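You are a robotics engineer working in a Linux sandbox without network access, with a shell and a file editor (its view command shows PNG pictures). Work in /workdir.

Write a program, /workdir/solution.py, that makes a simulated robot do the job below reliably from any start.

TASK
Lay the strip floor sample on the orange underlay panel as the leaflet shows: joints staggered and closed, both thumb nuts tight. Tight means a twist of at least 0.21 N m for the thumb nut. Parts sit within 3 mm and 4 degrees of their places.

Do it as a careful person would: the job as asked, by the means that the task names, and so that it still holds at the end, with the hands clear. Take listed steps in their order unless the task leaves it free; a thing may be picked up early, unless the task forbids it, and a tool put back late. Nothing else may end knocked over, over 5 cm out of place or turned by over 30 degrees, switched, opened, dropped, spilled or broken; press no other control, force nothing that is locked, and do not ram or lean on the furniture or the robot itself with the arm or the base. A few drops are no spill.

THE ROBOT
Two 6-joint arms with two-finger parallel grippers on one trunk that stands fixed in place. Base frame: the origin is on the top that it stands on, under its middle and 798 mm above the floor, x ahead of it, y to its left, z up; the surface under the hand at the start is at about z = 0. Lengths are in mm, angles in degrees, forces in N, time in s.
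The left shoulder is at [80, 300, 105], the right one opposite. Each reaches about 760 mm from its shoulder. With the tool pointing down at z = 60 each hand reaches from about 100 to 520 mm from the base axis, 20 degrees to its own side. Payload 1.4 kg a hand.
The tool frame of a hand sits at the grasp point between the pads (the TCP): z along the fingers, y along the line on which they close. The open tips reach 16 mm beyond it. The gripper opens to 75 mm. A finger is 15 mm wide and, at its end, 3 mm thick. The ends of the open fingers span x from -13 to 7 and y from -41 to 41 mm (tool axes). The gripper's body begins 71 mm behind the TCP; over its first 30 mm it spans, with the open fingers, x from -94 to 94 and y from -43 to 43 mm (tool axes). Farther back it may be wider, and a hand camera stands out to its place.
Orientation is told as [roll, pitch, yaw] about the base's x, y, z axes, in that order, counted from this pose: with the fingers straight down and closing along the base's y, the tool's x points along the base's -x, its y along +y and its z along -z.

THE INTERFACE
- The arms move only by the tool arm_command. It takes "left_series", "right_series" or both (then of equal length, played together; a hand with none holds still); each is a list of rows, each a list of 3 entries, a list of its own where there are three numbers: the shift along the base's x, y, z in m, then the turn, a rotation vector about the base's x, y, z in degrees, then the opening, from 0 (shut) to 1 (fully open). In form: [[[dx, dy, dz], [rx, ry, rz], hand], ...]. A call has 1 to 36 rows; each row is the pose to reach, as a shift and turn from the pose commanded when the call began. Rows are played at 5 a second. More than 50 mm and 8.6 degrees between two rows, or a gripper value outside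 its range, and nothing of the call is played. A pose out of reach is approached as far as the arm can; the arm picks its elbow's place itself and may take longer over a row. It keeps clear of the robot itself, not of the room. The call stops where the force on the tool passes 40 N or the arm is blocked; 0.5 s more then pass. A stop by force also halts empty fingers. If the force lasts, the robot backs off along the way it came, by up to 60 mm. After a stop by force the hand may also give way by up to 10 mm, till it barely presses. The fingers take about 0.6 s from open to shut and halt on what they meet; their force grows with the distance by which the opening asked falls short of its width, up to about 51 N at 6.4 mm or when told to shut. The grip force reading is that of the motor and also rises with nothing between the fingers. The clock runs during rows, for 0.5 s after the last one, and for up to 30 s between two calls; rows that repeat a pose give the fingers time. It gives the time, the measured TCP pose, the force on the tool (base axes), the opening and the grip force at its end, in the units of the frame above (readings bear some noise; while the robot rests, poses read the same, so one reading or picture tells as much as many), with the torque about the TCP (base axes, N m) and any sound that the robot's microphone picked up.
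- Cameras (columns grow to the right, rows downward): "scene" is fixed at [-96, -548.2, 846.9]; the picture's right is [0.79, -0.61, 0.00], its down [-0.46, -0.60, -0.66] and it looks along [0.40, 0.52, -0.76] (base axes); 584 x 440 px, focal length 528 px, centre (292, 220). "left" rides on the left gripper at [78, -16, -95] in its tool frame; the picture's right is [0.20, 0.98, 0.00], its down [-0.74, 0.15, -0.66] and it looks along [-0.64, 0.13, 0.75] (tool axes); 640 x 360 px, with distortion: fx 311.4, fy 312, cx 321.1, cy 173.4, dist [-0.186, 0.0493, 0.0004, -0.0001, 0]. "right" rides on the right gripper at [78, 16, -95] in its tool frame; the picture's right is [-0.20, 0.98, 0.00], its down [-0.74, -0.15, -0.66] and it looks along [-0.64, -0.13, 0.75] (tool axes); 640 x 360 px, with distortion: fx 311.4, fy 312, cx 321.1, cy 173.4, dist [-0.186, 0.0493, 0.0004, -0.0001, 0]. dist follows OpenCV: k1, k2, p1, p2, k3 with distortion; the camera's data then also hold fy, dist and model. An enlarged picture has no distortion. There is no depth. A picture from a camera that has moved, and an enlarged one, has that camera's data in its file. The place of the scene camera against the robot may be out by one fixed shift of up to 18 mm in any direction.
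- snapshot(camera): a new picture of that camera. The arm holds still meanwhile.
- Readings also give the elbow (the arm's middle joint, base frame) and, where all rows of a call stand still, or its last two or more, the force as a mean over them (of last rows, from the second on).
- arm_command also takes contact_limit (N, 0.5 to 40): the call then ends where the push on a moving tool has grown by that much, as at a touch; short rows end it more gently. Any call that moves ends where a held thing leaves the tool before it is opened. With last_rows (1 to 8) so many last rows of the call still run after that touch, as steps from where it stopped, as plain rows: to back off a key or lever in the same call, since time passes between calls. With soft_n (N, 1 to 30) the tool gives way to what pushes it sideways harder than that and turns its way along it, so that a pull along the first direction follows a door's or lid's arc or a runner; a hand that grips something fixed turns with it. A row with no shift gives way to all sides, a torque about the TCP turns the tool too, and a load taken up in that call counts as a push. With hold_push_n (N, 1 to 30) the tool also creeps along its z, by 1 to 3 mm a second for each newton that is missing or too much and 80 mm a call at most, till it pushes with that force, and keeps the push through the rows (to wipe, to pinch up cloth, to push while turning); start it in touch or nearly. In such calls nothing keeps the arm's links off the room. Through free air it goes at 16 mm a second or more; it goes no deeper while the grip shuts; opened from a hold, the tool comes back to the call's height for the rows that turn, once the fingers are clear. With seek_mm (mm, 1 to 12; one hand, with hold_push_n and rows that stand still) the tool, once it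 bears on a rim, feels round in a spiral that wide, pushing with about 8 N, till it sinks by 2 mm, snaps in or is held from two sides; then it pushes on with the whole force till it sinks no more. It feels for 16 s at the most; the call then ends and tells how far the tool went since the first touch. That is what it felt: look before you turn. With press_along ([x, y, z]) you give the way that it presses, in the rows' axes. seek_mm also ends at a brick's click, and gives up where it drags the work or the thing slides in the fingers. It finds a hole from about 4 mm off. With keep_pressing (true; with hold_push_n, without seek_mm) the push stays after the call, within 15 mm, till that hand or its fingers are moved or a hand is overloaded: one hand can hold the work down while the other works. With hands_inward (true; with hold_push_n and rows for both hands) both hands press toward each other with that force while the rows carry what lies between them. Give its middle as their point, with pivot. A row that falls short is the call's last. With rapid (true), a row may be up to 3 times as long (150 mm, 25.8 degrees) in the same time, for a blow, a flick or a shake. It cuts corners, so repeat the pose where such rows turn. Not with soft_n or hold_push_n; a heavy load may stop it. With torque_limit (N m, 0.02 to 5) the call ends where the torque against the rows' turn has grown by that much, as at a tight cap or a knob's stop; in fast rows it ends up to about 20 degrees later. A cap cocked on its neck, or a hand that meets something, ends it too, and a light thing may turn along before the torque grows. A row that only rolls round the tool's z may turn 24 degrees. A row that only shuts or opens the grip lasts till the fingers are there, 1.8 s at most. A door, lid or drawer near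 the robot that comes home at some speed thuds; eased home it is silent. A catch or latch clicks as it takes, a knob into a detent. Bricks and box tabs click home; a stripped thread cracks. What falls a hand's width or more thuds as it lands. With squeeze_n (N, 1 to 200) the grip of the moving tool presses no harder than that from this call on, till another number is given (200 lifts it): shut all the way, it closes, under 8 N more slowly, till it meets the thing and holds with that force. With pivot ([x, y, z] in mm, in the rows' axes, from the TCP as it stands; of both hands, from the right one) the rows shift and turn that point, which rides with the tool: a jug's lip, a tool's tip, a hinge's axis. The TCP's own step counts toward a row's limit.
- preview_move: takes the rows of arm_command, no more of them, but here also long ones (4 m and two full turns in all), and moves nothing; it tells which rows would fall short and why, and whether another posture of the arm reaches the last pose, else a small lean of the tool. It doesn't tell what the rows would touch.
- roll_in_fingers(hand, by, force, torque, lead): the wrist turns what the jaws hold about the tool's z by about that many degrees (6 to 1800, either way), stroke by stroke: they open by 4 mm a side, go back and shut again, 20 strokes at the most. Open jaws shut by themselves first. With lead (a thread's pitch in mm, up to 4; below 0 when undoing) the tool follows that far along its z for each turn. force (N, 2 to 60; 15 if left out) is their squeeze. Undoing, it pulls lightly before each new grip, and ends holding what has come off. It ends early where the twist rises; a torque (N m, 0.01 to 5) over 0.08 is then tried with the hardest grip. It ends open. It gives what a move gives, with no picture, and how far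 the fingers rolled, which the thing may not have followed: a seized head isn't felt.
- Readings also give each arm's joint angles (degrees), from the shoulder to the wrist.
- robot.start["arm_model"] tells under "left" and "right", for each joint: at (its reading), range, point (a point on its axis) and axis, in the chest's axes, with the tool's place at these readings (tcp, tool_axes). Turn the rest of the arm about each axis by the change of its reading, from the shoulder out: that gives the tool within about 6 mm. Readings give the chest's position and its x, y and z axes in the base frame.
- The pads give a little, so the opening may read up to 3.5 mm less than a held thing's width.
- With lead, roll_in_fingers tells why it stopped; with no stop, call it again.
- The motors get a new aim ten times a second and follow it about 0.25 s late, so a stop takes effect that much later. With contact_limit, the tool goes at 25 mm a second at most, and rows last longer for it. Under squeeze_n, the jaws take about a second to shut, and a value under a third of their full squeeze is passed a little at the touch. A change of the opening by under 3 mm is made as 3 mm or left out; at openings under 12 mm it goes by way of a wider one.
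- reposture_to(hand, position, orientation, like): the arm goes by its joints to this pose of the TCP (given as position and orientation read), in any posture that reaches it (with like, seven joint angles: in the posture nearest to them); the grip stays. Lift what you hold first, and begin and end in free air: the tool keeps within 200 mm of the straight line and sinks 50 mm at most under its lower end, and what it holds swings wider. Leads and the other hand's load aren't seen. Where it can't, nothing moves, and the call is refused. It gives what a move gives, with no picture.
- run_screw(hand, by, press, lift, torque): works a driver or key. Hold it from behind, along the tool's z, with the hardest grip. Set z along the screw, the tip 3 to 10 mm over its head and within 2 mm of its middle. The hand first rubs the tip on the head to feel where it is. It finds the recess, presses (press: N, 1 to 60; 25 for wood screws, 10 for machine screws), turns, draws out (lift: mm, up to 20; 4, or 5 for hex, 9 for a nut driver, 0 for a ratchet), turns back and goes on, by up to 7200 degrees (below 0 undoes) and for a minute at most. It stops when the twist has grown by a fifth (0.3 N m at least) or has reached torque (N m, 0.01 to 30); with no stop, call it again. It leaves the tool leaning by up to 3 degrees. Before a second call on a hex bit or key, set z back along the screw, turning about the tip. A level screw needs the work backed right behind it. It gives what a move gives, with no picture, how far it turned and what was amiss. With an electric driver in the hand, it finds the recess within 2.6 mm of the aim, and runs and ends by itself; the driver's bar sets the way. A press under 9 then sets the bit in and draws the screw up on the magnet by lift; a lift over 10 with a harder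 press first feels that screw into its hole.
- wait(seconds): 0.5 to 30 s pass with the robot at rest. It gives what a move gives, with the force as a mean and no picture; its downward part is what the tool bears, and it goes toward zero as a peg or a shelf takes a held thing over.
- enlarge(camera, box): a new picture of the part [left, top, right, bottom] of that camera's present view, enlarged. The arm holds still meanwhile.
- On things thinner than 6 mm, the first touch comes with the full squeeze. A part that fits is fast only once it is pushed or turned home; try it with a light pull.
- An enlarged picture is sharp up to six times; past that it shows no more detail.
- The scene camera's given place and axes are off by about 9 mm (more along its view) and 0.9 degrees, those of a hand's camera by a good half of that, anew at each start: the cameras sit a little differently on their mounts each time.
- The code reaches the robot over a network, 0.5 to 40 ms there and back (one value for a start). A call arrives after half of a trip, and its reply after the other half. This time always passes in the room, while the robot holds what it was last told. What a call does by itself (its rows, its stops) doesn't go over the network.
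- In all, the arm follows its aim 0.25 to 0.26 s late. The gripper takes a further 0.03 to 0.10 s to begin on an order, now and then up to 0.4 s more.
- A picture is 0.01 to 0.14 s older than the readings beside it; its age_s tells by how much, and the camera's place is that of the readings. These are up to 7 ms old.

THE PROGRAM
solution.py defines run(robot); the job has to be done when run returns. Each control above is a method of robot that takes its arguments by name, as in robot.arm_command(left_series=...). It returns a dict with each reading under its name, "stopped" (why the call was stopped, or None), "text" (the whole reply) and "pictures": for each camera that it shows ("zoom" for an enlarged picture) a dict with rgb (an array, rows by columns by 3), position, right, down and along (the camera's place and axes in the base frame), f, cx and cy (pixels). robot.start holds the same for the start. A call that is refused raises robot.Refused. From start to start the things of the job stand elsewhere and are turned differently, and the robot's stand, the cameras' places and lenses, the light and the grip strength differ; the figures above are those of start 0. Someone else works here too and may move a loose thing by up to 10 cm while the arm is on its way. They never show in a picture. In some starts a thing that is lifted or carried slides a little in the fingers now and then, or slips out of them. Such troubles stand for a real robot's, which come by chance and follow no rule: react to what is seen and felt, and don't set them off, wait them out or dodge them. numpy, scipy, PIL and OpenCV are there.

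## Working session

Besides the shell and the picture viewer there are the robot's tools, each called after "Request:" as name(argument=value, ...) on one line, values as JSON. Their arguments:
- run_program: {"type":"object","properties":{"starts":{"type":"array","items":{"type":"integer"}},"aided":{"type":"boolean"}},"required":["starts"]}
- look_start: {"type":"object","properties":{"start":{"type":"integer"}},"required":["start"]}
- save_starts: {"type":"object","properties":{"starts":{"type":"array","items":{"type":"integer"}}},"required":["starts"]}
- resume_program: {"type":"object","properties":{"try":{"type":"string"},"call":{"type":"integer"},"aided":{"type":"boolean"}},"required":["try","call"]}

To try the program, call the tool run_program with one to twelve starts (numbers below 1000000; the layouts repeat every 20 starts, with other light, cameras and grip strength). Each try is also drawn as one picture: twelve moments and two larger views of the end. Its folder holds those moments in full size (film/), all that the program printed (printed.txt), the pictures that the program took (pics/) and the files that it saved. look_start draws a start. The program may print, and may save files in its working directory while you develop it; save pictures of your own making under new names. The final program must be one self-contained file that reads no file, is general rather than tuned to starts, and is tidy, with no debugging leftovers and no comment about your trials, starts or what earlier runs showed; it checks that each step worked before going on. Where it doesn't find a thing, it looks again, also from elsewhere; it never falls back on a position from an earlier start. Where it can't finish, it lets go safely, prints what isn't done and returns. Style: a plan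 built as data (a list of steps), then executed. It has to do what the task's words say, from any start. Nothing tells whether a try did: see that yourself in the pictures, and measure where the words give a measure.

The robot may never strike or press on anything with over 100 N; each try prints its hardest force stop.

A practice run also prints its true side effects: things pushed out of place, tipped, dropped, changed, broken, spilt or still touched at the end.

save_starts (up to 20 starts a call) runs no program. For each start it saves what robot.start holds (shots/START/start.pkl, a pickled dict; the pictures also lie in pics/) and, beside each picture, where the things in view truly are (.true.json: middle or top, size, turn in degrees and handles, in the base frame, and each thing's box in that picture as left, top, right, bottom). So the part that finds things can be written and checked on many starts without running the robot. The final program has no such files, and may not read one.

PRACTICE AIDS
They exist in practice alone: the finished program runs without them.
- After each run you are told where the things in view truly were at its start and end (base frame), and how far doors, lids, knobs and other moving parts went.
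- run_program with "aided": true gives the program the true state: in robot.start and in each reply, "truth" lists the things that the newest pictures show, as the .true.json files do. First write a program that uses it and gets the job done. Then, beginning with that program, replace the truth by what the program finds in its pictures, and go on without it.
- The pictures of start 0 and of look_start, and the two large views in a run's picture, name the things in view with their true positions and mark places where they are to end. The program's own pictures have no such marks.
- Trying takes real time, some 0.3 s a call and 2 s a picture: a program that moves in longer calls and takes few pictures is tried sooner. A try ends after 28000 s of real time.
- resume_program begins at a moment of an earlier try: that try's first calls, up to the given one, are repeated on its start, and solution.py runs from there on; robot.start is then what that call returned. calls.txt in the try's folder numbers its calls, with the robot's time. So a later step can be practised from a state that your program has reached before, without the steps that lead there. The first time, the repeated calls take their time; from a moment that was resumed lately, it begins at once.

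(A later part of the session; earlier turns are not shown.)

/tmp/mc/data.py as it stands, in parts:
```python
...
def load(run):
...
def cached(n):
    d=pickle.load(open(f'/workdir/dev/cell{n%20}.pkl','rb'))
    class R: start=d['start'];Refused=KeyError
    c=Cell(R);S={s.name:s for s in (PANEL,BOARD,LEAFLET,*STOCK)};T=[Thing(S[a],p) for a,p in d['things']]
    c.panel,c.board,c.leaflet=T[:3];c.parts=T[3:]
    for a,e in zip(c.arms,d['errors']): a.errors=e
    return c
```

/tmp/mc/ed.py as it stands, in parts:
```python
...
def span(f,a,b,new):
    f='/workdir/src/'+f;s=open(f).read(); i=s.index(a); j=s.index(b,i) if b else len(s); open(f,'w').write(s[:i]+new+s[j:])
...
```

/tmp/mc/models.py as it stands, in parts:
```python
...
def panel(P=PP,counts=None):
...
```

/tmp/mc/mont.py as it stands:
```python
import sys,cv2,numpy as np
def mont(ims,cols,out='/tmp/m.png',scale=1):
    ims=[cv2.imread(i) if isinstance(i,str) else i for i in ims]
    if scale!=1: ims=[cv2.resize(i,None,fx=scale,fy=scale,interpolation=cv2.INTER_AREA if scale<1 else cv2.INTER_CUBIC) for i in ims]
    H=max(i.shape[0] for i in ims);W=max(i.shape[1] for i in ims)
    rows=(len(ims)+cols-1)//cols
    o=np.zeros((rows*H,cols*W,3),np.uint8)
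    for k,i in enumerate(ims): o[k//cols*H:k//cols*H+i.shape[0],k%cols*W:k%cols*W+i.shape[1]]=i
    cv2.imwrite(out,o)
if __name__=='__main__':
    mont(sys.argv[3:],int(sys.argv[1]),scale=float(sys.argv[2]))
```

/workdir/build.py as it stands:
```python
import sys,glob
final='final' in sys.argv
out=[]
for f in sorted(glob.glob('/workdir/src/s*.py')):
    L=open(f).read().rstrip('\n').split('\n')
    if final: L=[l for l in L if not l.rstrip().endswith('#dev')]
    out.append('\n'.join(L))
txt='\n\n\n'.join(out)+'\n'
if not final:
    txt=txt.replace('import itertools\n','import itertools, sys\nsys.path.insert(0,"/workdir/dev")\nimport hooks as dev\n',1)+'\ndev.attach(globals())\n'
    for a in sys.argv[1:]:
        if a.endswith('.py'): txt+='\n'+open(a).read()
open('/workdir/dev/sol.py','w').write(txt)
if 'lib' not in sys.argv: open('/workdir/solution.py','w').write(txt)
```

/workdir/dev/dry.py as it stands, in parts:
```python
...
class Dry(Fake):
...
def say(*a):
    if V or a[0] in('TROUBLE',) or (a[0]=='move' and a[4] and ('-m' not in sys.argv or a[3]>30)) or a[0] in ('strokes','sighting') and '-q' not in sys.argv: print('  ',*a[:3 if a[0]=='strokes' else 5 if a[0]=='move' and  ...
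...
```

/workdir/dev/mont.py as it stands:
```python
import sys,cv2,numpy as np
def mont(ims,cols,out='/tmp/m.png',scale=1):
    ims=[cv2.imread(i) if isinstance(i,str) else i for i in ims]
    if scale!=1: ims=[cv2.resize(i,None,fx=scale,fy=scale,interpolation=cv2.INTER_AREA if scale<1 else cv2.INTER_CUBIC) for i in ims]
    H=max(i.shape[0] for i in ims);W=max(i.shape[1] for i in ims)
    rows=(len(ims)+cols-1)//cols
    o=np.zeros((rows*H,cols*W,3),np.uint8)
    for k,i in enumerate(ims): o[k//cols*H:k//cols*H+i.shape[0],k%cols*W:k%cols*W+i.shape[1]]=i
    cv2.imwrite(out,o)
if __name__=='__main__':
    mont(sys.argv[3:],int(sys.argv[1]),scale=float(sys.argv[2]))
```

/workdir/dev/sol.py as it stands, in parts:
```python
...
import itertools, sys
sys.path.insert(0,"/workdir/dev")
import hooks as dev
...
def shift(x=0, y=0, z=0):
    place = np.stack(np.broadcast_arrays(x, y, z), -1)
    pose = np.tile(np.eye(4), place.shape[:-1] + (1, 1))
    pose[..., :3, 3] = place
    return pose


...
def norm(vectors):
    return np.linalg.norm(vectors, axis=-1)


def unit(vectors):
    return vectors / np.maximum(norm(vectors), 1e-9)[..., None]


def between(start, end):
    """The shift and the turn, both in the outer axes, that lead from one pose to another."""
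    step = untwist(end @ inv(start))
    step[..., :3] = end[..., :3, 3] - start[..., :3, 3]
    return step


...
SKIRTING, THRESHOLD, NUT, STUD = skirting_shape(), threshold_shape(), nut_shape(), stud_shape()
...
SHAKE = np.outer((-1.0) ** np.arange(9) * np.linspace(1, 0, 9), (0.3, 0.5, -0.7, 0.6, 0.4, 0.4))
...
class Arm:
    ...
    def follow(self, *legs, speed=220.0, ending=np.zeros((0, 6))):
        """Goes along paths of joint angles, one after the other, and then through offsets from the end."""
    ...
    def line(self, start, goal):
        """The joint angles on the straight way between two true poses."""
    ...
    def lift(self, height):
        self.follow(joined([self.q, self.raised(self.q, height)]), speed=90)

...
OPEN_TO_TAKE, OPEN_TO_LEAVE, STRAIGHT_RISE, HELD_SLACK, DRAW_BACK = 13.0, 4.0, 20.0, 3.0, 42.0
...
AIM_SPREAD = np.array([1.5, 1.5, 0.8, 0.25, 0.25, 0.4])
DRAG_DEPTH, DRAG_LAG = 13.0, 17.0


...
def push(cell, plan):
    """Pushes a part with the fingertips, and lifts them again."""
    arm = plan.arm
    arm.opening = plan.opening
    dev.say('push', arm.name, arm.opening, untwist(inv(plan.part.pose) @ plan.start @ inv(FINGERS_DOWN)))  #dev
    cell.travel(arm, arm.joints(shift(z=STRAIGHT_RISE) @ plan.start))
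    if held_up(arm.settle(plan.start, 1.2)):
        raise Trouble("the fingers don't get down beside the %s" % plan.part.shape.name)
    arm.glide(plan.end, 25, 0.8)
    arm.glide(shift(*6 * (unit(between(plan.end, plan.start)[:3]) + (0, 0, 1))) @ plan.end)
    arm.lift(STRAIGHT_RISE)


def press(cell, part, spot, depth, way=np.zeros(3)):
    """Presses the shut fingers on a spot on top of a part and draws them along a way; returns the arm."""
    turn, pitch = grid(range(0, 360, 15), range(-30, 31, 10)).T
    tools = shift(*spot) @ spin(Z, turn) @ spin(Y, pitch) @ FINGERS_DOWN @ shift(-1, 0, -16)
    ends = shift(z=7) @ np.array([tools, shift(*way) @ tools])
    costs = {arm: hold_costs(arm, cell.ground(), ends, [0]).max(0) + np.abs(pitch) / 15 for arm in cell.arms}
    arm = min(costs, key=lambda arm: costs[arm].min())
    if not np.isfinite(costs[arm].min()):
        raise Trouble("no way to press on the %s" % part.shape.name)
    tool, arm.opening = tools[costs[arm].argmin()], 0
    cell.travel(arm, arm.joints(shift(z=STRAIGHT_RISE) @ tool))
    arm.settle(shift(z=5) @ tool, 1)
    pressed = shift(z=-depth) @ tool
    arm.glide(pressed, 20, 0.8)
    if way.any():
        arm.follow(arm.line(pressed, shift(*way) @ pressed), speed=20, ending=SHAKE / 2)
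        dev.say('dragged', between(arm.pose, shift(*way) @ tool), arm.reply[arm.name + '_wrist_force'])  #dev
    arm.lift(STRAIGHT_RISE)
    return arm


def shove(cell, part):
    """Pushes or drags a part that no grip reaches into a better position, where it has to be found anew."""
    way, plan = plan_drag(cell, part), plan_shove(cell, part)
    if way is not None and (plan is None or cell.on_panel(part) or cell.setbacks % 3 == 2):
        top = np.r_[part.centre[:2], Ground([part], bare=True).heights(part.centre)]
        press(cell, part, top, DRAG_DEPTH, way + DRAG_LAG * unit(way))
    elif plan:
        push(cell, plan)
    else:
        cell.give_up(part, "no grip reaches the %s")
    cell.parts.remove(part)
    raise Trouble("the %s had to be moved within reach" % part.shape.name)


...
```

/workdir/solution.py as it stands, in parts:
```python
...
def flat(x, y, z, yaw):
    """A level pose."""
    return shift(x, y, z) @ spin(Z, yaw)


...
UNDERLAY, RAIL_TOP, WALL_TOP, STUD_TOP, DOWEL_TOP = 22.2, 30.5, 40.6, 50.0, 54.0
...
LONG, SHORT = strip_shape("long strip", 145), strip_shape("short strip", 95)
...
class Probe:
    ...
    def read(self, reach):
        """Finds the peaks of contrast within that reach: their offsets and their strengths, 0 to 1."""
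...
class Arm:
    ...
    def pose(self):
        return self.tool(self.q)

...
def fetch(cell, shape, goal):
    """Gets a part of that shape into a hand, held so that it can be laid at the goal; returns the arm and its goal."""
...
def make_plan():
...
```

```bash
cd /workdir; grep -v "sway\|learn\|settle\|^stock\|tighten" runs/030_start1006/log.txt | cut -c1-150 | tail -24; grep "^stock" runs/030_start1006/log.txt | sed 's/np.float64//g' | tr ')' '\n' | grep "lon'"; python3 - <<'E'
import pickle,numpy as np
np.set_printoptions(precision=1,suppress=True,linewidth=200)
for m in pickle.load(open('/workdir/runs/030_start1006/mot.pkl','rb')):
    if 258<m['clock']<283 or (np.linalg.norm(m['force'])>5 and m['clock']<400): print(m['arm'],m['clock'],len(m['rows']),m['q'],m['force'],m['width'])
E
python3 dev/mont.py 2 0.8 runs/030_start1006/n00[2-5]*
```

```text
stroke 6 224.8 [-0.07, 0.09, 0.03] 28.4 None
   glide right [-0.35 -0.57 -0.06  0.1   0.01 -0.27] [0.0, 0.8, 0.2]
stroke 7 224.4 [-0.12, 0.05, 0.08] 28.1 None
[13] nut thumb nut s0.83 e[0.33 0.33] n56 [-0.49  0.12 -0.21  0.02 -0.08 -0.  ] 40.9 t 522.9
   glide right [ 0.26 -0.26  0.64 -0.04 -0.01  0.12] [0.5, 0.9, 0.0]
   STOP right 531.7 stopped in row 21 (right hand): the torque grew by the amount asked; the commanded pose is now the measured one
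stroke 8 153.7 [-0.01, 0.01, -0.06] 28.1 stopped in row 21 (right hand): the torque grew by the amount asked; the commanded pose is now the measured o
[14] nut thumb nut s0.79 e[0.33 0.33] n51 [-0.34 -2.33 -0.22  0.02 -0.02  0.  ] 40.2 t 540.0
[15] inspect short strip s0.81 e[0.67 0.67] n194 [ 1.64  2.96  0.78  6.43 -0.73  0.43] [0.79 0.73 0.65] t 549.0
   glide right [ 0.05  0.75  0.09  0.13 -0.16  0.01] [-0.6, -0.3, 0.0]
   glide right [ -0.39  -0.39 -11.82  -0.29   0.53   0.1 ] [-0.2, 0.4, 11.6]
dragged [26.63  3.64  0.42  0.23 -6.31  0.7 ] [-3.2, 1.9, 9.1]
[16] inspect thumb nut s0.76 e[0.33 0.33] n95 [ 0.14 -2.01  2.84 -0.23 -0.68  0.19] [0.63 0.62 0.56 0.49 0.47] t 578.0
   glide left [ 1.08  1.86  1.   -0.09 -0.29  0.09] [-1.0, 0.3, 0.4]
   glide left [  0.36  -0.05 -12.84   0.02   1.     0.22] [-2.2, -0.4, 2.3]
dragged [-0.4  -0.25 13.27  0.1   0.15  0.25] [-0.6, 0.0, 0.1]
[17] inspect long strip s0.75 e[0.57 0.8 ] n297 [-0.51 -3.07 -0.53 -0.96  0.17 -0.14] [0.83 0.83 0.77] t 609.1
   glide left [ 1.43  2.29 -0.11 -0.14  0.06 -0.17] [0.5, -0.4, 0.3]
   glide left [ -0.54   0.54 -10.97   0.17   0.55   0.03] [-0.2, -0.1, 8.0]
dragged [-19.28   3.47   1.89   0.32   5.16   0.66] [2.9, -0.6, 6.3]
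[18] inspect threshold bar s0.72 e[0.48 0.7 ] n320 [ 0.63 -0.4  -0.74  0.2   0.02 -0.25] [0.89 0.89 0.61] t 640.9
   glide right [-0.76  0.81  0.03 -0.3  -0.25  0.07] [1.4, -0.7, -0.5]
   glide right [ -0.41   0.35 -13.9   -0.05   1.15  -0.2 ] [-0.6, -0.1, 6.9]
dragged [  0.42 -13.69  -1.05  -3.28   0.9   -0.59] [-1.5, 3.2, 5.3]
, ('lon', 437.0, 136.0, 16.0, -90, (0.84
, ('lon', 354.0, 135.0, 17.0, -91, (0.88
, ('lon', 528.0, 158.0, 18.0, 95, (0.76
, ('lon', 455.0, -103.0, 41.0, -90, (0.79
right 266.3 27 [ 30.   36.2  62.8  79.7  -7.7 -53.4] [-0.3, 0.6, -0.7] 74.9
right 267.0 1 [ 30.   36.2  62.8  79.7  -7.7 -53.4] [0.0, -0.3, 1.1] 74.9
right 269.9 11 [ 51.3  40.9  74.2  68.7 -55.3 -53.4] [-2.0, -4.5, -1.2] 74.9
right 270.6 1 [ 51.3  40.9  74.2  68.7 -55.4 -53.4] [-0.1, -2.0, -0.2] 74.9
right 276.4 21 [ 21.6  32.4  72.3  64.6  25.5 -67.3] [0.8, 1.3, 1.1] 63.0
right 277.1 1 [ 21.6  32.4  72.3  64.6  25.5 -67.3] [0.8, 1.0, 0.0] 63.0
right 278.3 3 [ 21.7  32.4  75.7  60.6  25.6 -66.9] [1.5, 0.0, -0.3] 63.0
right 281.0 11 [ 21.6  32.8  79.2  56.6  25.8 -67.1] [-0.6, 0.3, 0.1] 63.0
right 282.7 2 [ 21.6  32.7  79.4  56.4  25.7 -67.1] [1.6, -0.9, 1.5] 49.2
right 363.2 12 [ 33.    2.2 111.9  74.4 -25.8 107.2] [-0.7, 1.0, -5.4] 26.7
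```

View /tmp/m.png

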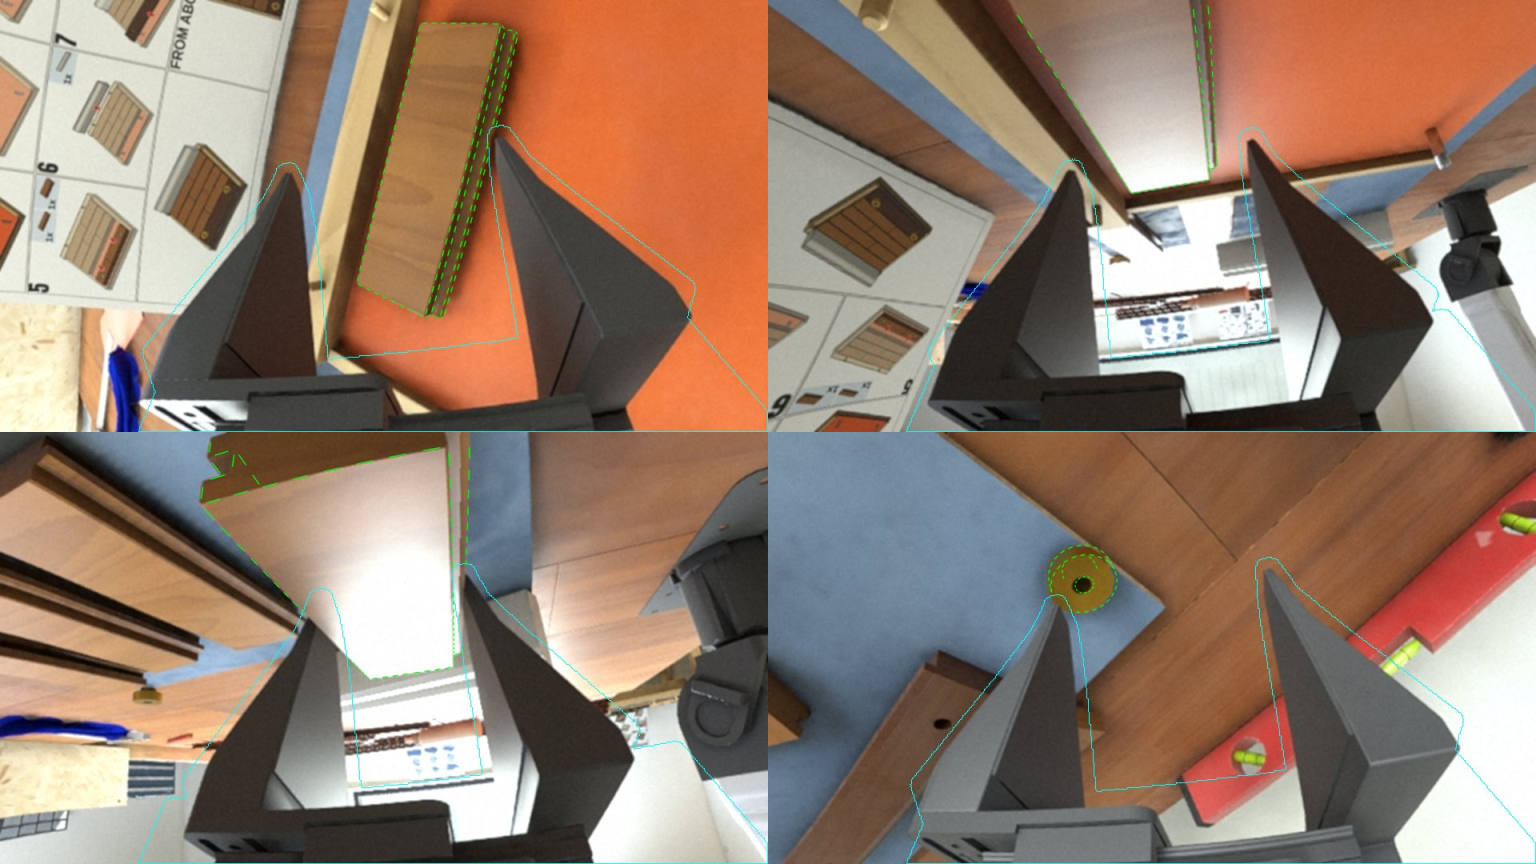

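```bash
cd /workdir; export OMP_NUM_THREADS=1 OPENBLAS_NUM_THREADS=1; cat > /tmp/e.py <<'E'
import sys;sys.path.insert(0,'/workdir/dev');from ed import *
sub(SK,"DRAG_DEPTH, DRAG_LAG = 13.0, 17.0\n","")
sub(SK,"press(cell, part, top, DRAG_DEPTH, way + DRAG_LAG * unit(way))","press(cell, part, top, 6 if part.shape is NUT else 11, 1.25 * way)")
span(SK,"    if way.any():","    arm.lift(STRAIGHT_RISE)\n    return arm",'''    for _ in range(2 * way.any()):
        before, pressed = pressed, shift(*between(arm.pose, shift(*way) @ tool)[:2]) @ pressed
        arm.follow(arm.line(before, pressed), speed=20, ending=SHAKE / 2)
        dev.say('dragged', between(arm.pose, shift(*way) @ tool), arm.reply[arm.name + '_wrist_force'])  #dev
''')
sub(SK,'''    ends = shift(z=7) @ np.array([tools, shift(*way) @ tools])
''','''    ends = shift(z=7) @ np.array([tools, shift(*way + 20 * unit(way)) @ tools])
''')
E
python3 /tmp/e.py; python3 - <<'E'
import glob,re,numpy as np
for f in sorted(glob.glob('/workdir/runs/028*/log.txt')):
    step=None;out=[];T=[]
    for l in open(f):
        if l.startswith('STEP'): out.append('')
        if not out: continue
        for k,ch in (('on pins','P'),('laid at','L'),('down at','D'),('first turn','N'),('TROUBLE','T'),('push ','p')):
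            if l.startswith(k): out[-1]+=ch
        if l.startswith('tighten'): t=float(re.findall(r'-?[\d.]+',l)[3])
        if l.startswith('STEP right thumb'): T.append(t)
    T.append(t)
    print(f[18:27],' '.join(o.replace('DpL','.') for o in out),T)
E
grep -h "laid at" runs/028*/log.txt | python3 -c "
import sys,numpy as np,re
A=np.array([[float(x) for x in re.findall(r'-?\d+\.\d*',l)] for l in sys.stdin]);print(np.percentile(A,[1,10,50,90,99],axis=0).round(1))"; sed -n '/^_route/,$p' dev/dry.py
```

```text
start1000 . . . .pL . .pL . . PL PL N N [0.56, 0.52]
start1001 .pLpL .pL .pL .pL . . . . PL PL N N [0.5, 0.55]
start1002 .pL . . . . . . .pL PPL PL N TTN [0.54, 0.54]
start1004 . . TT. D. .pL .pL .pL .pL PL PL N N [0.5, 0.46]
start1005 . . . . .pL . . .pL PL PL N N [0.57, 0.54]
start1006 TpTpTTTTpTT [0.54]
start1007 .pLpL T. . . . .pL . .pLpL PL PL N N [0.53, 0.48]
start1008 . . . . . T. .pL . PL PL N N [0.57, 0.48]
start1009 .pL . .pL . . . . .pL PL PLL N NN [0.52, 0.56]
start1011 . . . .pL . .pL . . PL PPPPL N N [0.55, 0.62]
start1012 .pL . .pL .pL T.pL T.pL T.pL . TPPL PL N N [0.49, 0.53]
start1013 T. . .pL . . .pL T.pL . PL PL N N [0.47, 0.48]
[[-1.8 -4.6 -1.6 -0.6 -0.5 -0.7]
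 [-1.1 -2.  -0.1 -0.1 -0.  -0.3]
 [ 0.5 -0.6 -0.  -0.   0.   0. ]
 [ 3.5  0.2  0.1  0.1  0.   0.3]
 [ 5.1  1.4  1.8  0.9  0.4  0.7]]
_route=Cell.route
def route(c,arm,start,goal):
    r=_route(c,arm,start,goal)
    if r is None and '-r' in sys.argv:
        for q in (start,goal):
            print('      q',q.round(),arm.tool(q)[:3,3].round(),'room3',c.headroom(arm,q,3).round(),'gap',c.gap(arm,q).round(),[(round(arm.tool(w[-1])[2,3]),round(c.headroom(arm,w[-1])),round(c.headroom(arm,w[-1],5))) for w in c.ascents(arm,q)])
    return r
Cell.route=route
def perturb(c,n):
    R=np.random.default_rng(n);G=shift(400)@flat(*R.uniform(-15,15,2),0,R.uniform(-2.5,2.5))@shift(-400)
    for t in c.things(): t.pose=G@t.pose
    for k in R.choice(12,3,replace=False):
        p=c.parts[k]
        for _ in range(30):
            a=R.uniform(0,2*np.pi);d=R.uniform(40,100);x,y=p.centre[:2]+d*np.array([np.cos(a),np.sin(a)])
            if p.shape is SKIRTING and tilt_of(p.pose)>45: break
            P=lying_poses(c.bare_ground(),p.shape,x,y,yaw_of(p.pose)+R.uniform(-25,25))[0];t=Thing(p.shape,P)
            g=Ground(c.all_but(p),bare=True);pts=apply(P,grid(*(spaced(l,h,8) for l,h in zip(p.shape.low,p.shape.high))))
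            if g.heights(pts,3).max()<10 and np.hypot(pts[:,0]-60,np.abs(pts[:,1])-300).min()>50 and np.hypot(pts[:,0],pts[:,1]).min()>60:
                p.pose=P;p.moved=True;break
    print('panel',c.panel.centre[:2].round(),round(yaw_of(c.panel.pose)),'moved',[(p.shape.name,*p.centre.round().tolist(),round(yaw_of(p.pose))) for p in c.parts if hasattr(p,'moved')])
skip=[int(a[2:]) for a in sys.argv if a.startswith('-s')]
for n in [int(a) for a in sys.argv[1:] if a.isdigit()]:
    c=cached(n);c.sure=True;'-m' in sys.argv and perturb(c,n);rb=Dry(c);t=time.time();print('layout',n)
    for i,step in enumerate(make_plan()):
        if skip and i<skip[0]:
            p=[p for p in c.parts if p.shape is step.shape][0];p.pose=c.panel.pose@step.place;accept(c,p);continue
        try: make_room(c,step.shape,step.place);step.action(c,step.shape,step.place)
        except Trouble as e:
            print('   FAIL',step.name,e,[(p.centre.round().tolist(),round(yaw_of(p.pose))) for p in c.parts+c.disproved if p.shape is step.shape],flush=True)
            if V: traceback.print_exc()
            held=[a for a in c.arms if a.load]
            for a in held: c.parts.append(a.load);a.load=None
            P=[p for p in c.parts if p.shape is step.shape]
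            if P: p=P[-1];p.pose=c.panel.pose@step.place;accept(c,p)
    print('   calls',rb.n,'pics',rb.pics,'t',round(rb.t),'cpu',round(time.time()-t),flush=True)
```

```bash
cd /workdir; export OMP_NUM_THREADS=1 OPENBLAS_NUM_THREADS=1; python3 build.py lib; cd dev; cat > /tmp/dd.py <<'E'
import sys;sys.argv=['x','-q'];sys.path.insert(0,'/workdir/dev')
exec(open('/workdir/dev/dry.py').read())
for n in (6,0,13):
    c=cached(n);c.sure=True;rb=Dry(c)
    for sh,P in ((LONG,flat(0,76,UNDERLAY,180)),(NUT,flat(104,89,UNDERLAY,0))):
        p=[p for p in c.parts if p.shape is sh][0];p.pose=c.panel.pose@P
        dev.say=lambda *a: a[0] in('drag','dragged','shove','move') and print('  ',*a[:5])
        try: fetch(c,sh,c.panel.pose@make_plan()[0 if sh is LONG else -1].place);print('taken')
        except Trouble as e: print(n,e)
        for a in c.arms: a.load=None
E
python3 /tmp/dd.py; python3 sh.py 0 | cut -c1-170; cd ..; python3 build.py final; awk 'length>120{print FNR": "length}' solution.py; grep -n "dev\b\|open(\|pickle\|import " solution.py; wc -l solution.py
```

```text
6 no hand reaches the place of the long strip
   move thumb nut right 18.4 True
   move thumb nut right 18.4 True
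   move thumb nut right 4.2 False
   move thumb nut right 4.2 False
taken
0 no hand reaches the place of the long strip
   move thumb nut right 18.4 True
   move thumb nut right 18.4 True
   move thumb nut right 4.5 False
   move thumb nut right 4.5 False
taken
13 no hand reaches the place of the long strip
   move thumb nut left 18.3 True
   move thumb nut left 18.3 True
   move thumb nut left 4.3 False
   move thumb nut left 4.3 False
taken
0 short (661,-448,9,-97) (670,-451,9,-129) (676,-459,9,-161) (690,-499,9,-161) NONE
0 short (670,-369,9,-98) (658,-363,9,-130) (664,-371,9,-162) (664,-358,9,166) OK 7
0 long  (663,460,9,-15) (664,440,9,17) OK 5
0 thres (621,458,9,-81) (595,446,9,-49) OK 5
0 short (681,-178,9,66) (724,-197,9,66) NONE
0 short (673,409,9,-91) (683,406,9,-123) (692,403,9,-91) (702,401,9,-123) NONE
0 long  (653,397,9,46) (671,388,9,78) (688,379,9,46) NONE
0 thres (584,445,9,-72) (561,430,9,-40) OK 3
0 short (99,213,9,-116) (109,211,9,-84) OK 5
0 short (119,240,14,-119) (109,251,14,-151) NONE
8:import collections
9:import contextlib
10:import itertools
12:import cv2
13:import numpy as np
14:from scipy.optimize import linprog
15:from scipy.spatial.transform import Rotation
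2583 solution.py
```

```bash
cd /workdir; ls; ls src dev; cat /tmp/dd.py; wc -l src/*.py
```

```text
build.py
dev
pics
runs
shots
solution.py
src
src_bak1
src_bak2
src_bak3
src_bak4
src_bak5
src_bak6
start0
tab.py
dev:
__pycache__
c1.py
c2.py
c3.py
c4.py
cache.py
cache2.py
calib.py
cell0.pkl
cell1.pkl
cell10.pkl
cell11.pkl
cell12.pkl
cell13.pkl
cell14.pkl
cell15.pkl
cell16.pkl
cell17.pkl
cell18.pkl
cell19.pkl
cell2.pkl
cell3.pkl
cell4.pkl
cell5.pkl
cell6.pkl
cell7.pkl
cell8.pkl
cell9.pkl
d1.py
d2.py
d3.py
d4.py
data.py
det.sh
dr.py
dry.py
ed.py
f1.py
f2.py
fake.py
hooks.py
k1.py
k2.py
lg
lib.py
m1.py
models.py
mont.py
p1.py
plan_pic.py
q1.py
q2.py
q3.py
q4.py
q5.py
q6.py
q7.py
r1.py
r10.py
r2.py
r3.py
r4.py
r5.py
r6.py
r7.py
r8.py
r9.py
rc.py
recal.py
rect.py
sh.py
sol.py
t1.py
t2.py
t3.py
t4.py
t5.py
t6.py
t7.py
t8.py
vis.py
x_drop.py
x_fine.py
x_nut.py
x_nut2.py
x_osc.py
x_prev.py
x_shake.py
x_strips.py
x_survey.py

src:
s1_geom.py
s2_shapes.py
s3_vision.py
s4_arm.py
s5_cell.py
s6_find.py
s7_grips.py
s8_skills.py
s9_job.py
import sys;sys.argv=['x','-q'];sys.path.insert(0,'/workdir/dev')
exec(open('/workdir/dev/dry.py').read())
for n in (6,0,13):
    c=cached(n);c.sure=True;rb=Dry(c)
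    for sh,P in ((LONG,flat(0,76,UNDERLAY,180)),(NUT,flat(104,89,UNDERLAY,0))):
        p=[p for p in c.parts if p.shape is sh][0];p.pose=c.panel.pose@P
        dev.say=lambda *a: a[0] in('drag','dragged','shove','move') and print('  ',*a[:5])
        try: fetch(c,sh,c.panel.pose@make_plan()[0 if sh is LONG else -1].place);print('taken')
        except Trouble as e: print(n,e)
        for a in c.arms: a.load=None
   122 src/s1_geom.py
   165 src/s2_shapes.py
   322 src/s3_vision.py
   272 src/s4_arm.py
   462 src/s5_cell.py
   276 src/s6_find.py
   335 src/s7_grips.py
   351 src/s8_skills.py
   318 src/s9_job.py
  2623 total
```

```bash
cd /workdir; cat src/s8_skills.py
```

```text
# ---------------------------------------------------------------- handling parts

AIM_SPREAD = np.array([1.5, 1.5, 0.8, 0.25, 0.25, 0.4])


def look_at(cell, arm, points, near, distance, unlike=()):
    """A picture of the points from about that distance, and from another side than some earlier views."""
    arm.opening, arm.drift = FULL_OPENING, np.eye(4)
    cell.park(cell.other(arm))
    for factor in (1, 1.5, 2):
        for q in itertools.islice(cell.viewpoints(arm, points, near, distance * factor, unlike), 6):
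            for view in cell.tour(arm, [q]):
                return view
    raise Trouble("the %s camera can't get a view" % arm.name)


def register(cell, view, least, others=()):
    """The correction to the view's pose that has the panel in its known place, or None if it matches too poorly.

    More than the arm can be out means that the panel itself has moved; that takes a better match
    to be believed, above all when little of the panel shows.
    """
    panel = sight_panel(cell, [view], cell.panel.pose, AIM_SPREAD, others)
    if panel.score < 0.74:
        wider = sight_panel(cell, [view], cell.panel.pose, (6, 6, 1, 0.3, 0.3, 2), others)
        panel = wider if wider.score > panel.score + 0.04 else panel
    change = untwist(inv(cell.panel.pose) @ panel.pose)
    moved = norm(change[:2]) + 2 * abs(change[5]) > 3.5
    dev.note('panel', cell, panel, [view], change)  #dev
    if panel.score < least + moved * (0.1 if panel.seen > 100 else 0.22):
        return None
    if moved:
        cell.move_panel(panel.pose)
    return cell.panel.pose @ inv(panel.pose)


def fit_closely(thing, view, others):
    """The thing fitted to one view alone, within what the arm's aim may be out."""
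    return fit(Thing(thing.shape, thing.pose), [view], level_spread(thing.pose, 2, 0.6, 0.5, 0.8), others)


def inspect(cell, part, arm, near):
    """Fits a loose part anew to close views from two sides, in all the ways in which it might lie."""
    others, views = cell.all_but(part), []
    for _ in range(2):
        views.append(look_at(cell, arm, outline_points(part), near, 140 + part.shape.radius * 0.8, views))
    tries = ranked_fits(part.shape, [part.pose] + other_poses(cell.bare_ground(), part), views, others)[:5]
    merits = [np.mean([quality(fit_closely(thing, view, others)) for view in views]) for thing in tries]
    found = max(zip(tries, merits), key=lambda pair: quality(pair[0]) + 2 * pair[1])[0]
    dev.note('inspect', cell, found, views, untwist(inv(part.pose) @ found.pose), np.array(merits))  #dev
    if max(merits) < 0.5:
        cell.give_up(part, "the %s isn't where it was")
    part.pose = found.pose


def sight_from_above(cell, arm, part):
    """Fits a part from just over it; tells whether it lies the way round that it was thought to."""
    view, others = cell.look(arm), cell.all_but(part)
    seen = fit_closely(part, view, others)
    turned = [] if part.shape is NUT else [pose for pose in other_poses(cell.bare_ground(), seen)
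                                           if norm(untwist(inv(seen.pose) @ pose)[3:]) > 60]
    rival = fit_closely(ranked_fits(part.shape, turned, [view], others)[0], view, others) if turned else seen
    dev.note('last', cell, seen, [view], untwist(inv(part.pose) @ seen.pose), round(rival.score, 2))  #dev
    if max(seen.score, rival.score) < 0.52:
        cell.give_up(part, "the %s isn't where it was")
    as_thought = rival.score < seen.score + 0.06
    part.pose = seen.pose if as_thought else rival.pose
    return as_thought


def held_up(miss):
    """Whether the tool misses its goal by more than the joints' friction explains."""
    return miss[Z] < -4.5 or norm(miss[:3]) > 6


def take(cell, move):
    """Takes the part with the planned grip and lifts it, unless it turns out to lie the other way round."""
    part, arm = move.part, move.arm
    arm.opening = move.width + OPEN_TO_TAKE
    cell.travel(arm, arm.raised(arm.joints(shift(z=STRAIGHT_RISE) @ part.pose @ move.grip), 14))
    if not sight_from_above(cell, arm, part):
        return False
    goal = part.pose @ move.grip
    arm.glide(shift(z=STRAIGHT_RISE - 1) @ goal)
    if held_up(arm.settle(goal, 1.2)):
        raise Trouble("the fingers don't get down round the %s" % part.shape.name)
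    arm.jaws(0)
    dev.say('width', arm.width, arm.reply[arm.name + '_finger_force'])  #dev
    if not -4.5 < arm.width - move.width < 4:
        raise Trouble("the %s isn't in the fingers" % part.shape.name)
    arm.load, arm.grip_width = Thing(part.shape, inv(arm.pose) @ part.pose), move.width
    cell.parts.remove(part)
    arm.glide(shift(z=STRAIGHT_RISE) @ goal)
    return True


def measure_load(cell, arm, view):
    """Finds how the part sits in the fingers, and returns where it is."""
    shape, expected = arm.load.shape, arm.pose @ arm.load.pose
    others = cell.laid + [cell.panel]

    def merit(thing):
        return thing.score if shape is NUT else min(thing.score, max(thing.ends) + 0.1)

    held = fit(Thing(shape, expected), [view], (1.5, 0.8, 1, 1, 1.2, 0.7), others, 1.5)
    if merit(held) < 0.8:
        slid = arm.pose @ spin(Y, (0, -9, 9, -20, 20)) @ arm.load.pose
        wider = max((fit(Thing(shape, pose), [view], (7, 1.2, 4, 2, 4, 1), others, 2) for pose in slid), key=merit)
        if wider.score > held.score + 0.08 or merit(wider) > max(merit(held) + 0.11, 0.76):
            held = wider
    dev.note('held', cell, held, [view], untwist(inv(expected) @ held.pose))  #dev
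    if held.score < 0.45:
        raise Trouble("the %s can't be made out in the fingers" % shape.name)
    arm.load = Thing(shape, inv(arm.pose) @ held.pose)
    return held.pose


def sighting_postures(cell, arm, goal, mark):
    """Three postures that hold the part near its goal, in which the camera tells well where the mark is."""
    shifts, tool = grid(range(-50, 51, 25), range(-50, 51, 25), (14, 25, 40, 60)), goal @ inv(arm.load.pose)
    there = arm.joints(tool)
    q = np.r_[arm.joints(shift(*shifts.T) @ tool), [arm.raised(there, 40)]]
    usable = arm.leeway(q) > 2
    usable[usable] = cell.headroom(arm, q[usable], 9) > 12
    q = q[usable] if usable.any() else q[-1:]
    ends = apply(inv(mark.pose) @ goal, grid(arm.load.shape.high[X] * np.array([-0.7, 0.7]), [0], [0]))
    levers = np.array([np.r_[axis, np.cross(end, axis) * RAD] for end in ends for axis in np.eye(3)[:2]])
    view, costs = cell.blank_view(arm), norm(q - there) / 80 + np.maximum(45 - q[:, 2], 0) / 40
    for number, posture in enumerate(q):
        view.pose = arm.camera(posture)
        slope = Probe(mark, [view], cell.laid + cell.parts).slope
        doubt = np.linalg.inv(slope.T @ slope * 0.15 + np.diag(AIM_SPREAD ** -2))
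        costs[number] += np.sqrt(np.trace(levers @ doubt @ levers.T) / 2) + 2 * (len(slope) < 24)
    dev.say('sighting', round(costs.min(), 2), between(tool, arm.tool(q[costs.argmin()]))[:3].round(), there.round())  #dev
    return np.resize(q[np.argsort(costs)[::2]], (3, 6))


def sight_stud(view, stud, least, held):
    """The correction to the view's pose that has the stud in its known place, or None if it matches too poorly."""
    seen = fit(Thing(STUD, stud.pose), [view], (2.2, 2.2, 0.5, 0.1, 0.1, 0.1), [held])
    if seen.score < 0.65:
        wider = fit(Thing(STUD, stud.pose), [view], (4, 4, 2, 0.1, 0.1, 0.1), [held], 2)
        seen = wider if wider.score > seen.score + 0.08 else seen
    dev.note('stud', dev.G['cell'], seen, [view], untwist(inv(stud.pose) @ seen.pose))  #dev
    return shift(*(stud.pose - seen.pose)[:3, 3]) if seen.score > least - 0.06 else None


def sight_load(cell, arm, goal):
    """Holds the part near its goal, and finds it in one picture with the panel or, for a nut, with the stud."""
    mark = Thing(STUD, goal) if arm.load.shape is NUT else cell.panel
    for posture, least in zip(sighting_postures(cell, arm, goal, mark), (0.66, 0.6, 0.52)):
        cell.travel(arm, posture)
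        view, held = cell.look(arm, True), Thing(arm.load.shape, arm.pose @ arm.load.pose)
        dev.G['cell'] = cell  #dev
        correction = (register(cell, view, least, [held]) if mark is cell.panel
                      else sight_stud(view, mark, least, held))
        if correction is not None:
            arm.drift, view.pose = correction @ arm.drift, correction @ view.pose
            return measure_load(cell, arm, view)
    raise Trouble("the %s isn't where it was" % mark.shape.name)


def held_off(cell, arm, place):
    """How far the held part is from a place on the panel, after a look at how it sits in the fingers."""
    return untwist(inv(cell.panel.pose @ place) @ measure_load(cell, arm, cell.look(arm, True)))


def let_go(cell, arm, extra=OPEN_TO_LEAVE):
    """Opens the fingers and takes them off the part, which then counts as loose."""
    part, arm.load = Thing(arm.load.shape, arm.pose @ arm.load.pose), None
    cell.parts.append(part)
    arm.jaws(arm.grip_width + extra)
    if arm.grip_width != GRIPS[part.shape].width:
        arm.glide(arm.pose @ shift(z=-DRAW_BACK), 50)
        return part
    rise = part.corners[:, Z].max() + 5 - apply(arm.pose, both_fingers(FINGER_ENDS, arm.width))[:, Z].min()
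    arm.glide(shift(z=min(rise, STRAIGHT_RISE)) @ arm.pose)
    if rise > STRAIGHT_RISE:
        arm.lift(rise - STRAIGHT_RISE)
    return part


def put_down(cell, arm, planner):
    """Leaves the held part in a free, level place from which it can go on best."""
    stages = planner.stages(cell.ground(), arm.grip_width)
    for slack in (HELD_SLACK, HELD_SLACK, 6, 10):
        cost, tool = planner.best_stage(arm, inv(arm.load.pose), arm.grip_width, cell.ground(), *stages, slack)
        if np.isfinite(cost):
            cell.travel(arm, arm.joints(shift(z=33) @ tool))
            before, view = arm.load.pose, cell.look(arm, True)
            with contextlib.suppress(Trouble):
                measure_load(cell, arm, view)
            if norm(untwist(inv(before) @ arm.load.pose)) < 2 + slack:
                tool = tool @ before @ inv(arm.load.pose)
                arm.settle(shift(z=10) @ tool, 1.5)
                arm.glide(shift(z=0.5) @ tool, 30, 0.8)
                return let_go(cell, arm, OPEN_TO_TAKE)
    raise Trouble("no place to put the %s down" % arm.load.shape.name)


def push(cell, plan):
    """Pushes a part with the fingertips, and lifts them again."""
    arm = plan.arm
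    arm.opening = plan.opening
    dev.say('push', arm.name, arm.opening, untwist(inv(plan.part.pose) @ plan.start @ inv(FINGERS_DOWN)))  #dev
    cell.travel(arm, arm.joints(shift(z=STRAIGHT_RISE) @ plan.start))
    if held_up(arm.settle(plan.start, 1.2)):
        raise Trouble("the fingers don't get down beside the %s" % plan.part.shape.name)
    arm.glide(plan.end, 25, 0.8)
    arm.glide(shift(*6 * (unit(between(plan.end, plan.start)[:3]) + (0, 0, 1))) @ plan.end)
    arm.lift(STRAIGHT_RISE)


def press(cell, part, spot, depth, way=np.zeros(3)):
    """Presses the shut fingers on a spot on top of a part and draws them along a way; returns the arm."""
    turn, pitch = grid(range(0, 360, 15), range(-30, 31, 10)).T
    tools = shift(*spot) @ spin(Z, turn) @ spin(Y, pitch) @ FINGERS_DOWN @ shift(-1, 0, -16)
    ends = shift(z=7) @ np.array([tools, shift(*way + 20 * unit(way)) @ tools])
    costs = {arm: hold_costs(arm, cell.ground(), ends, [0]).max(0) + np.abs(pitch) / 15 for arm in cell.arms}
    arm = min(costs, key=lambda arm: costs[arm].min())
    if not np.isfinite(costs[arm].min()):
        raise Trouble("no way to press on the %s" % part.shape.name)
    tool, arm.opening = tools[costs[arm].argmin()], 0
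    cell.travel(arm, arm.joints(shift(z=STRAIGHT_RISE) @ tool))
    arm.settle(shift(z=5) @ tool, 1)
    pressed = shift(z=-depth) @ tool
    arm.glide(pressed, 20, 0.8)
    for _ in range(2 * way.any()):
        before, pressed = pressed, shift(*between(arm.pose, shift(*way) @ tool)[:2]) @ pressed
        arm.follow(arm.line(before, pressed), speed=20, ending=SHAKE / 2)
        dev.say('dragged', between(arm.pose, shift(*way) @ tool), arm.reply[arm.name + '_wrist_force'])  #dev
    arm.lift(STRAIGHT_RISE)
    return arm


def shove(cell, part):
    """Pushes or drags a part that no grip reaches into a better position, where it has to be found anew."""
    way, plan = plan_drag(cell, part), plan_shove(cell, part)
    if way is not None and (plan is None or cell.on_panel(part) or cell.setbacks % 3 == 2):
        top = np.r_[part.centre[:2], Ground([part], bare=True).heights(part.centre)]
        press(cell, part, top, 6 if part.shape is NUT else 11, 1.25 * way)
    elif plan:
        push(cell, plan)
    else:
        cell.give_up(part, "no grip reaches the %s")
    cell.parts.remove(part)
    raise Trouble("the %s had to be moved within reach" % part.shape.name)


def pick_up(cell, planner, parts):
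    """Chooses one of the parts, looks closely at it and takes it; returns the move."""
    inspected = []
    for _ in range(len(parts) + 3):
        move = planner.best_move(inspected[-1:] or parts)
        if move.arm is None and inspected and len(parts) > 1:
            move = planner.best_move(parts)
        dev.say('move', planner.shape.name, move.arm and move.arm.name, round(move.cost, 1), move.staged, move.arm and untwist(move.grip @ inv(FINGERS_DOWN)))  #dev
        if move.part not in inspected:
            arm = move.arm or cell.nearest_arm(move.part)
            inspect(cell, move.part, arm, arm.joints(move.part.pose @ move.grip) if move.arm else arm.q)
            inspected.append(move.part)
        elif move.arm is None:
            shove(cell, move.part)
        elif take(cell, move):
            return move
    raise Trouble("it isn't clear how the %s lies" % planner.shape.name)


def set_aside(cell, part):
    planner = Planner(cell, part.shape)
    put_down(cell, pick_up(cell, planner, [part]).arm, planner)


def fetch(cell, shape, goal):
    """Gets a part of that shape into a hand, held so that it can be laid at the goal; returns the arm and its goal."""
    for _ in range(6):
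        for arm in (arm for arm in cell.arms if arm.load):
            planner = Planner(cell, arm.load.shape, goal if arm.load.shape is shape else None)
            reached = planner.held_goal(arm) if arm.load.shape is shape else None
            if reached is not None:
                return arm, reached
            put_down(cell, arm, planner)
        parts = [part for part in cell.parts if part.shape is shape]
        if not parts:
            raise Trouble("no %s is to be found" % shape.name)
        on_panel = [part for part in parts if cell.on_panel(part)][:1]
        planner = Planner(cell, shape, goal, cell.ground_without(*on_panel) if on_panel else None)
        if not np.isfinite(list(planner.laying.values())).any():
            raise Trouble("no hand reaches the place of the %s" % shape.name)
        move = pick_up(cell, planner, on_panel or parts)
        if move.staged:
            put_down(cell, move.arm, planner)
    raise Trouble("the %s can't be brought to its place" % shape.name)


def make_room(cell, shape, place):
    """Sets aside what lies on the panel, and what could no longer be taken once the part is in its place."""
    for part in [part for part in cell.parts if part.shape is not shape]:
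        planner, coming = Planner(cell, part.shape), Thing(shape, cell.panel.pose @ place)
        barred = False
        if shape is SKIRTING and norm(part.centre - coming.centre) < 250:
            now, then = (min(planner.taking(arm, part, cell.ground_without(part, more))[0].min() for arm in cell.arms)
                         for more in ([], [coming]))
            barred = then > now + 6
        if barred or cell.on_panel(part):
            set_aside(cell, part)


def carry(cell, shape, place):
    """Brings a part near its place and measures it there; returns the arm, and the place as the arm reaches it."""
    for _ in range(3):
        arm, goal = fetch(cell, shape, cell.panel.pose @ place)
        sight_load(cell, arm, goal)
        goal = Planner(cell, shape, cell.panel.pose @ place).held_goal(arm)
        if goal is not None:
            return arm, inv(cell.panel.pose) @ goal
    raise Trouble("the %s keeps shifting in the fingers" % shape.name)


def holding_at(cell, arm, pose):
    """The tool's pose that holds the part at a pose on the panel."""
    return cell.panel.pose @ pose @ inv(arm.load.pose)


def sight_laid(cell, arm, part, spread, count):
    """Looks at a part on the panel from so many sides, and returns its pose there."""
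    rim = grid((-128, 128), spaced(-127, 127, 50), [RAIL_TOP])
    points = apply(cell.panel.pose, np.r_[rim, rim[:, [Y, X, Z]]])
    points = np.r_[points, np.resize(outline_points(part), points.shape)]
    others, taken, views = cell.all_but(part), [], []
    while len(views) < count:
        if len(taken) > count + 2:
            raise Trouble("the panel isn't where it was")
        taken.append(look_at(cell, arm, points, arm.q, 250, taken))
        correction = register(cell, taken[-1], 0.62 if len(taken) <= count else 0.54)
        if correction is not None:
            taken[-1].pose = correction @ taken[-1].pose
            views.append(taken[-1])
    seen = fit(Thing(part.shape, part.pose), views, spread, others, 1.5)
    if seen.score < 0.62:
        wider = fit(Thing(part.shape, part.pose), views, np.multiply(spread, (2, 2, 2, 2, 2, 5)), others, 3)
        seen = wider if wider.score > seen.score + 0.06 else seen
    dev.note('laid', cell, seen, views, untwist(inv(part.pose) @ seen.pose))  #dev
    if seen.score < 0.5:
        raise Trouble("the %s doesn't lie as it should" % part.shape.name)
    return inv(cell.panel.pose) @ seen.pose


def accept(cell, part):
    cell.parts.remove(part)
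    cell.laid.append(part)
```

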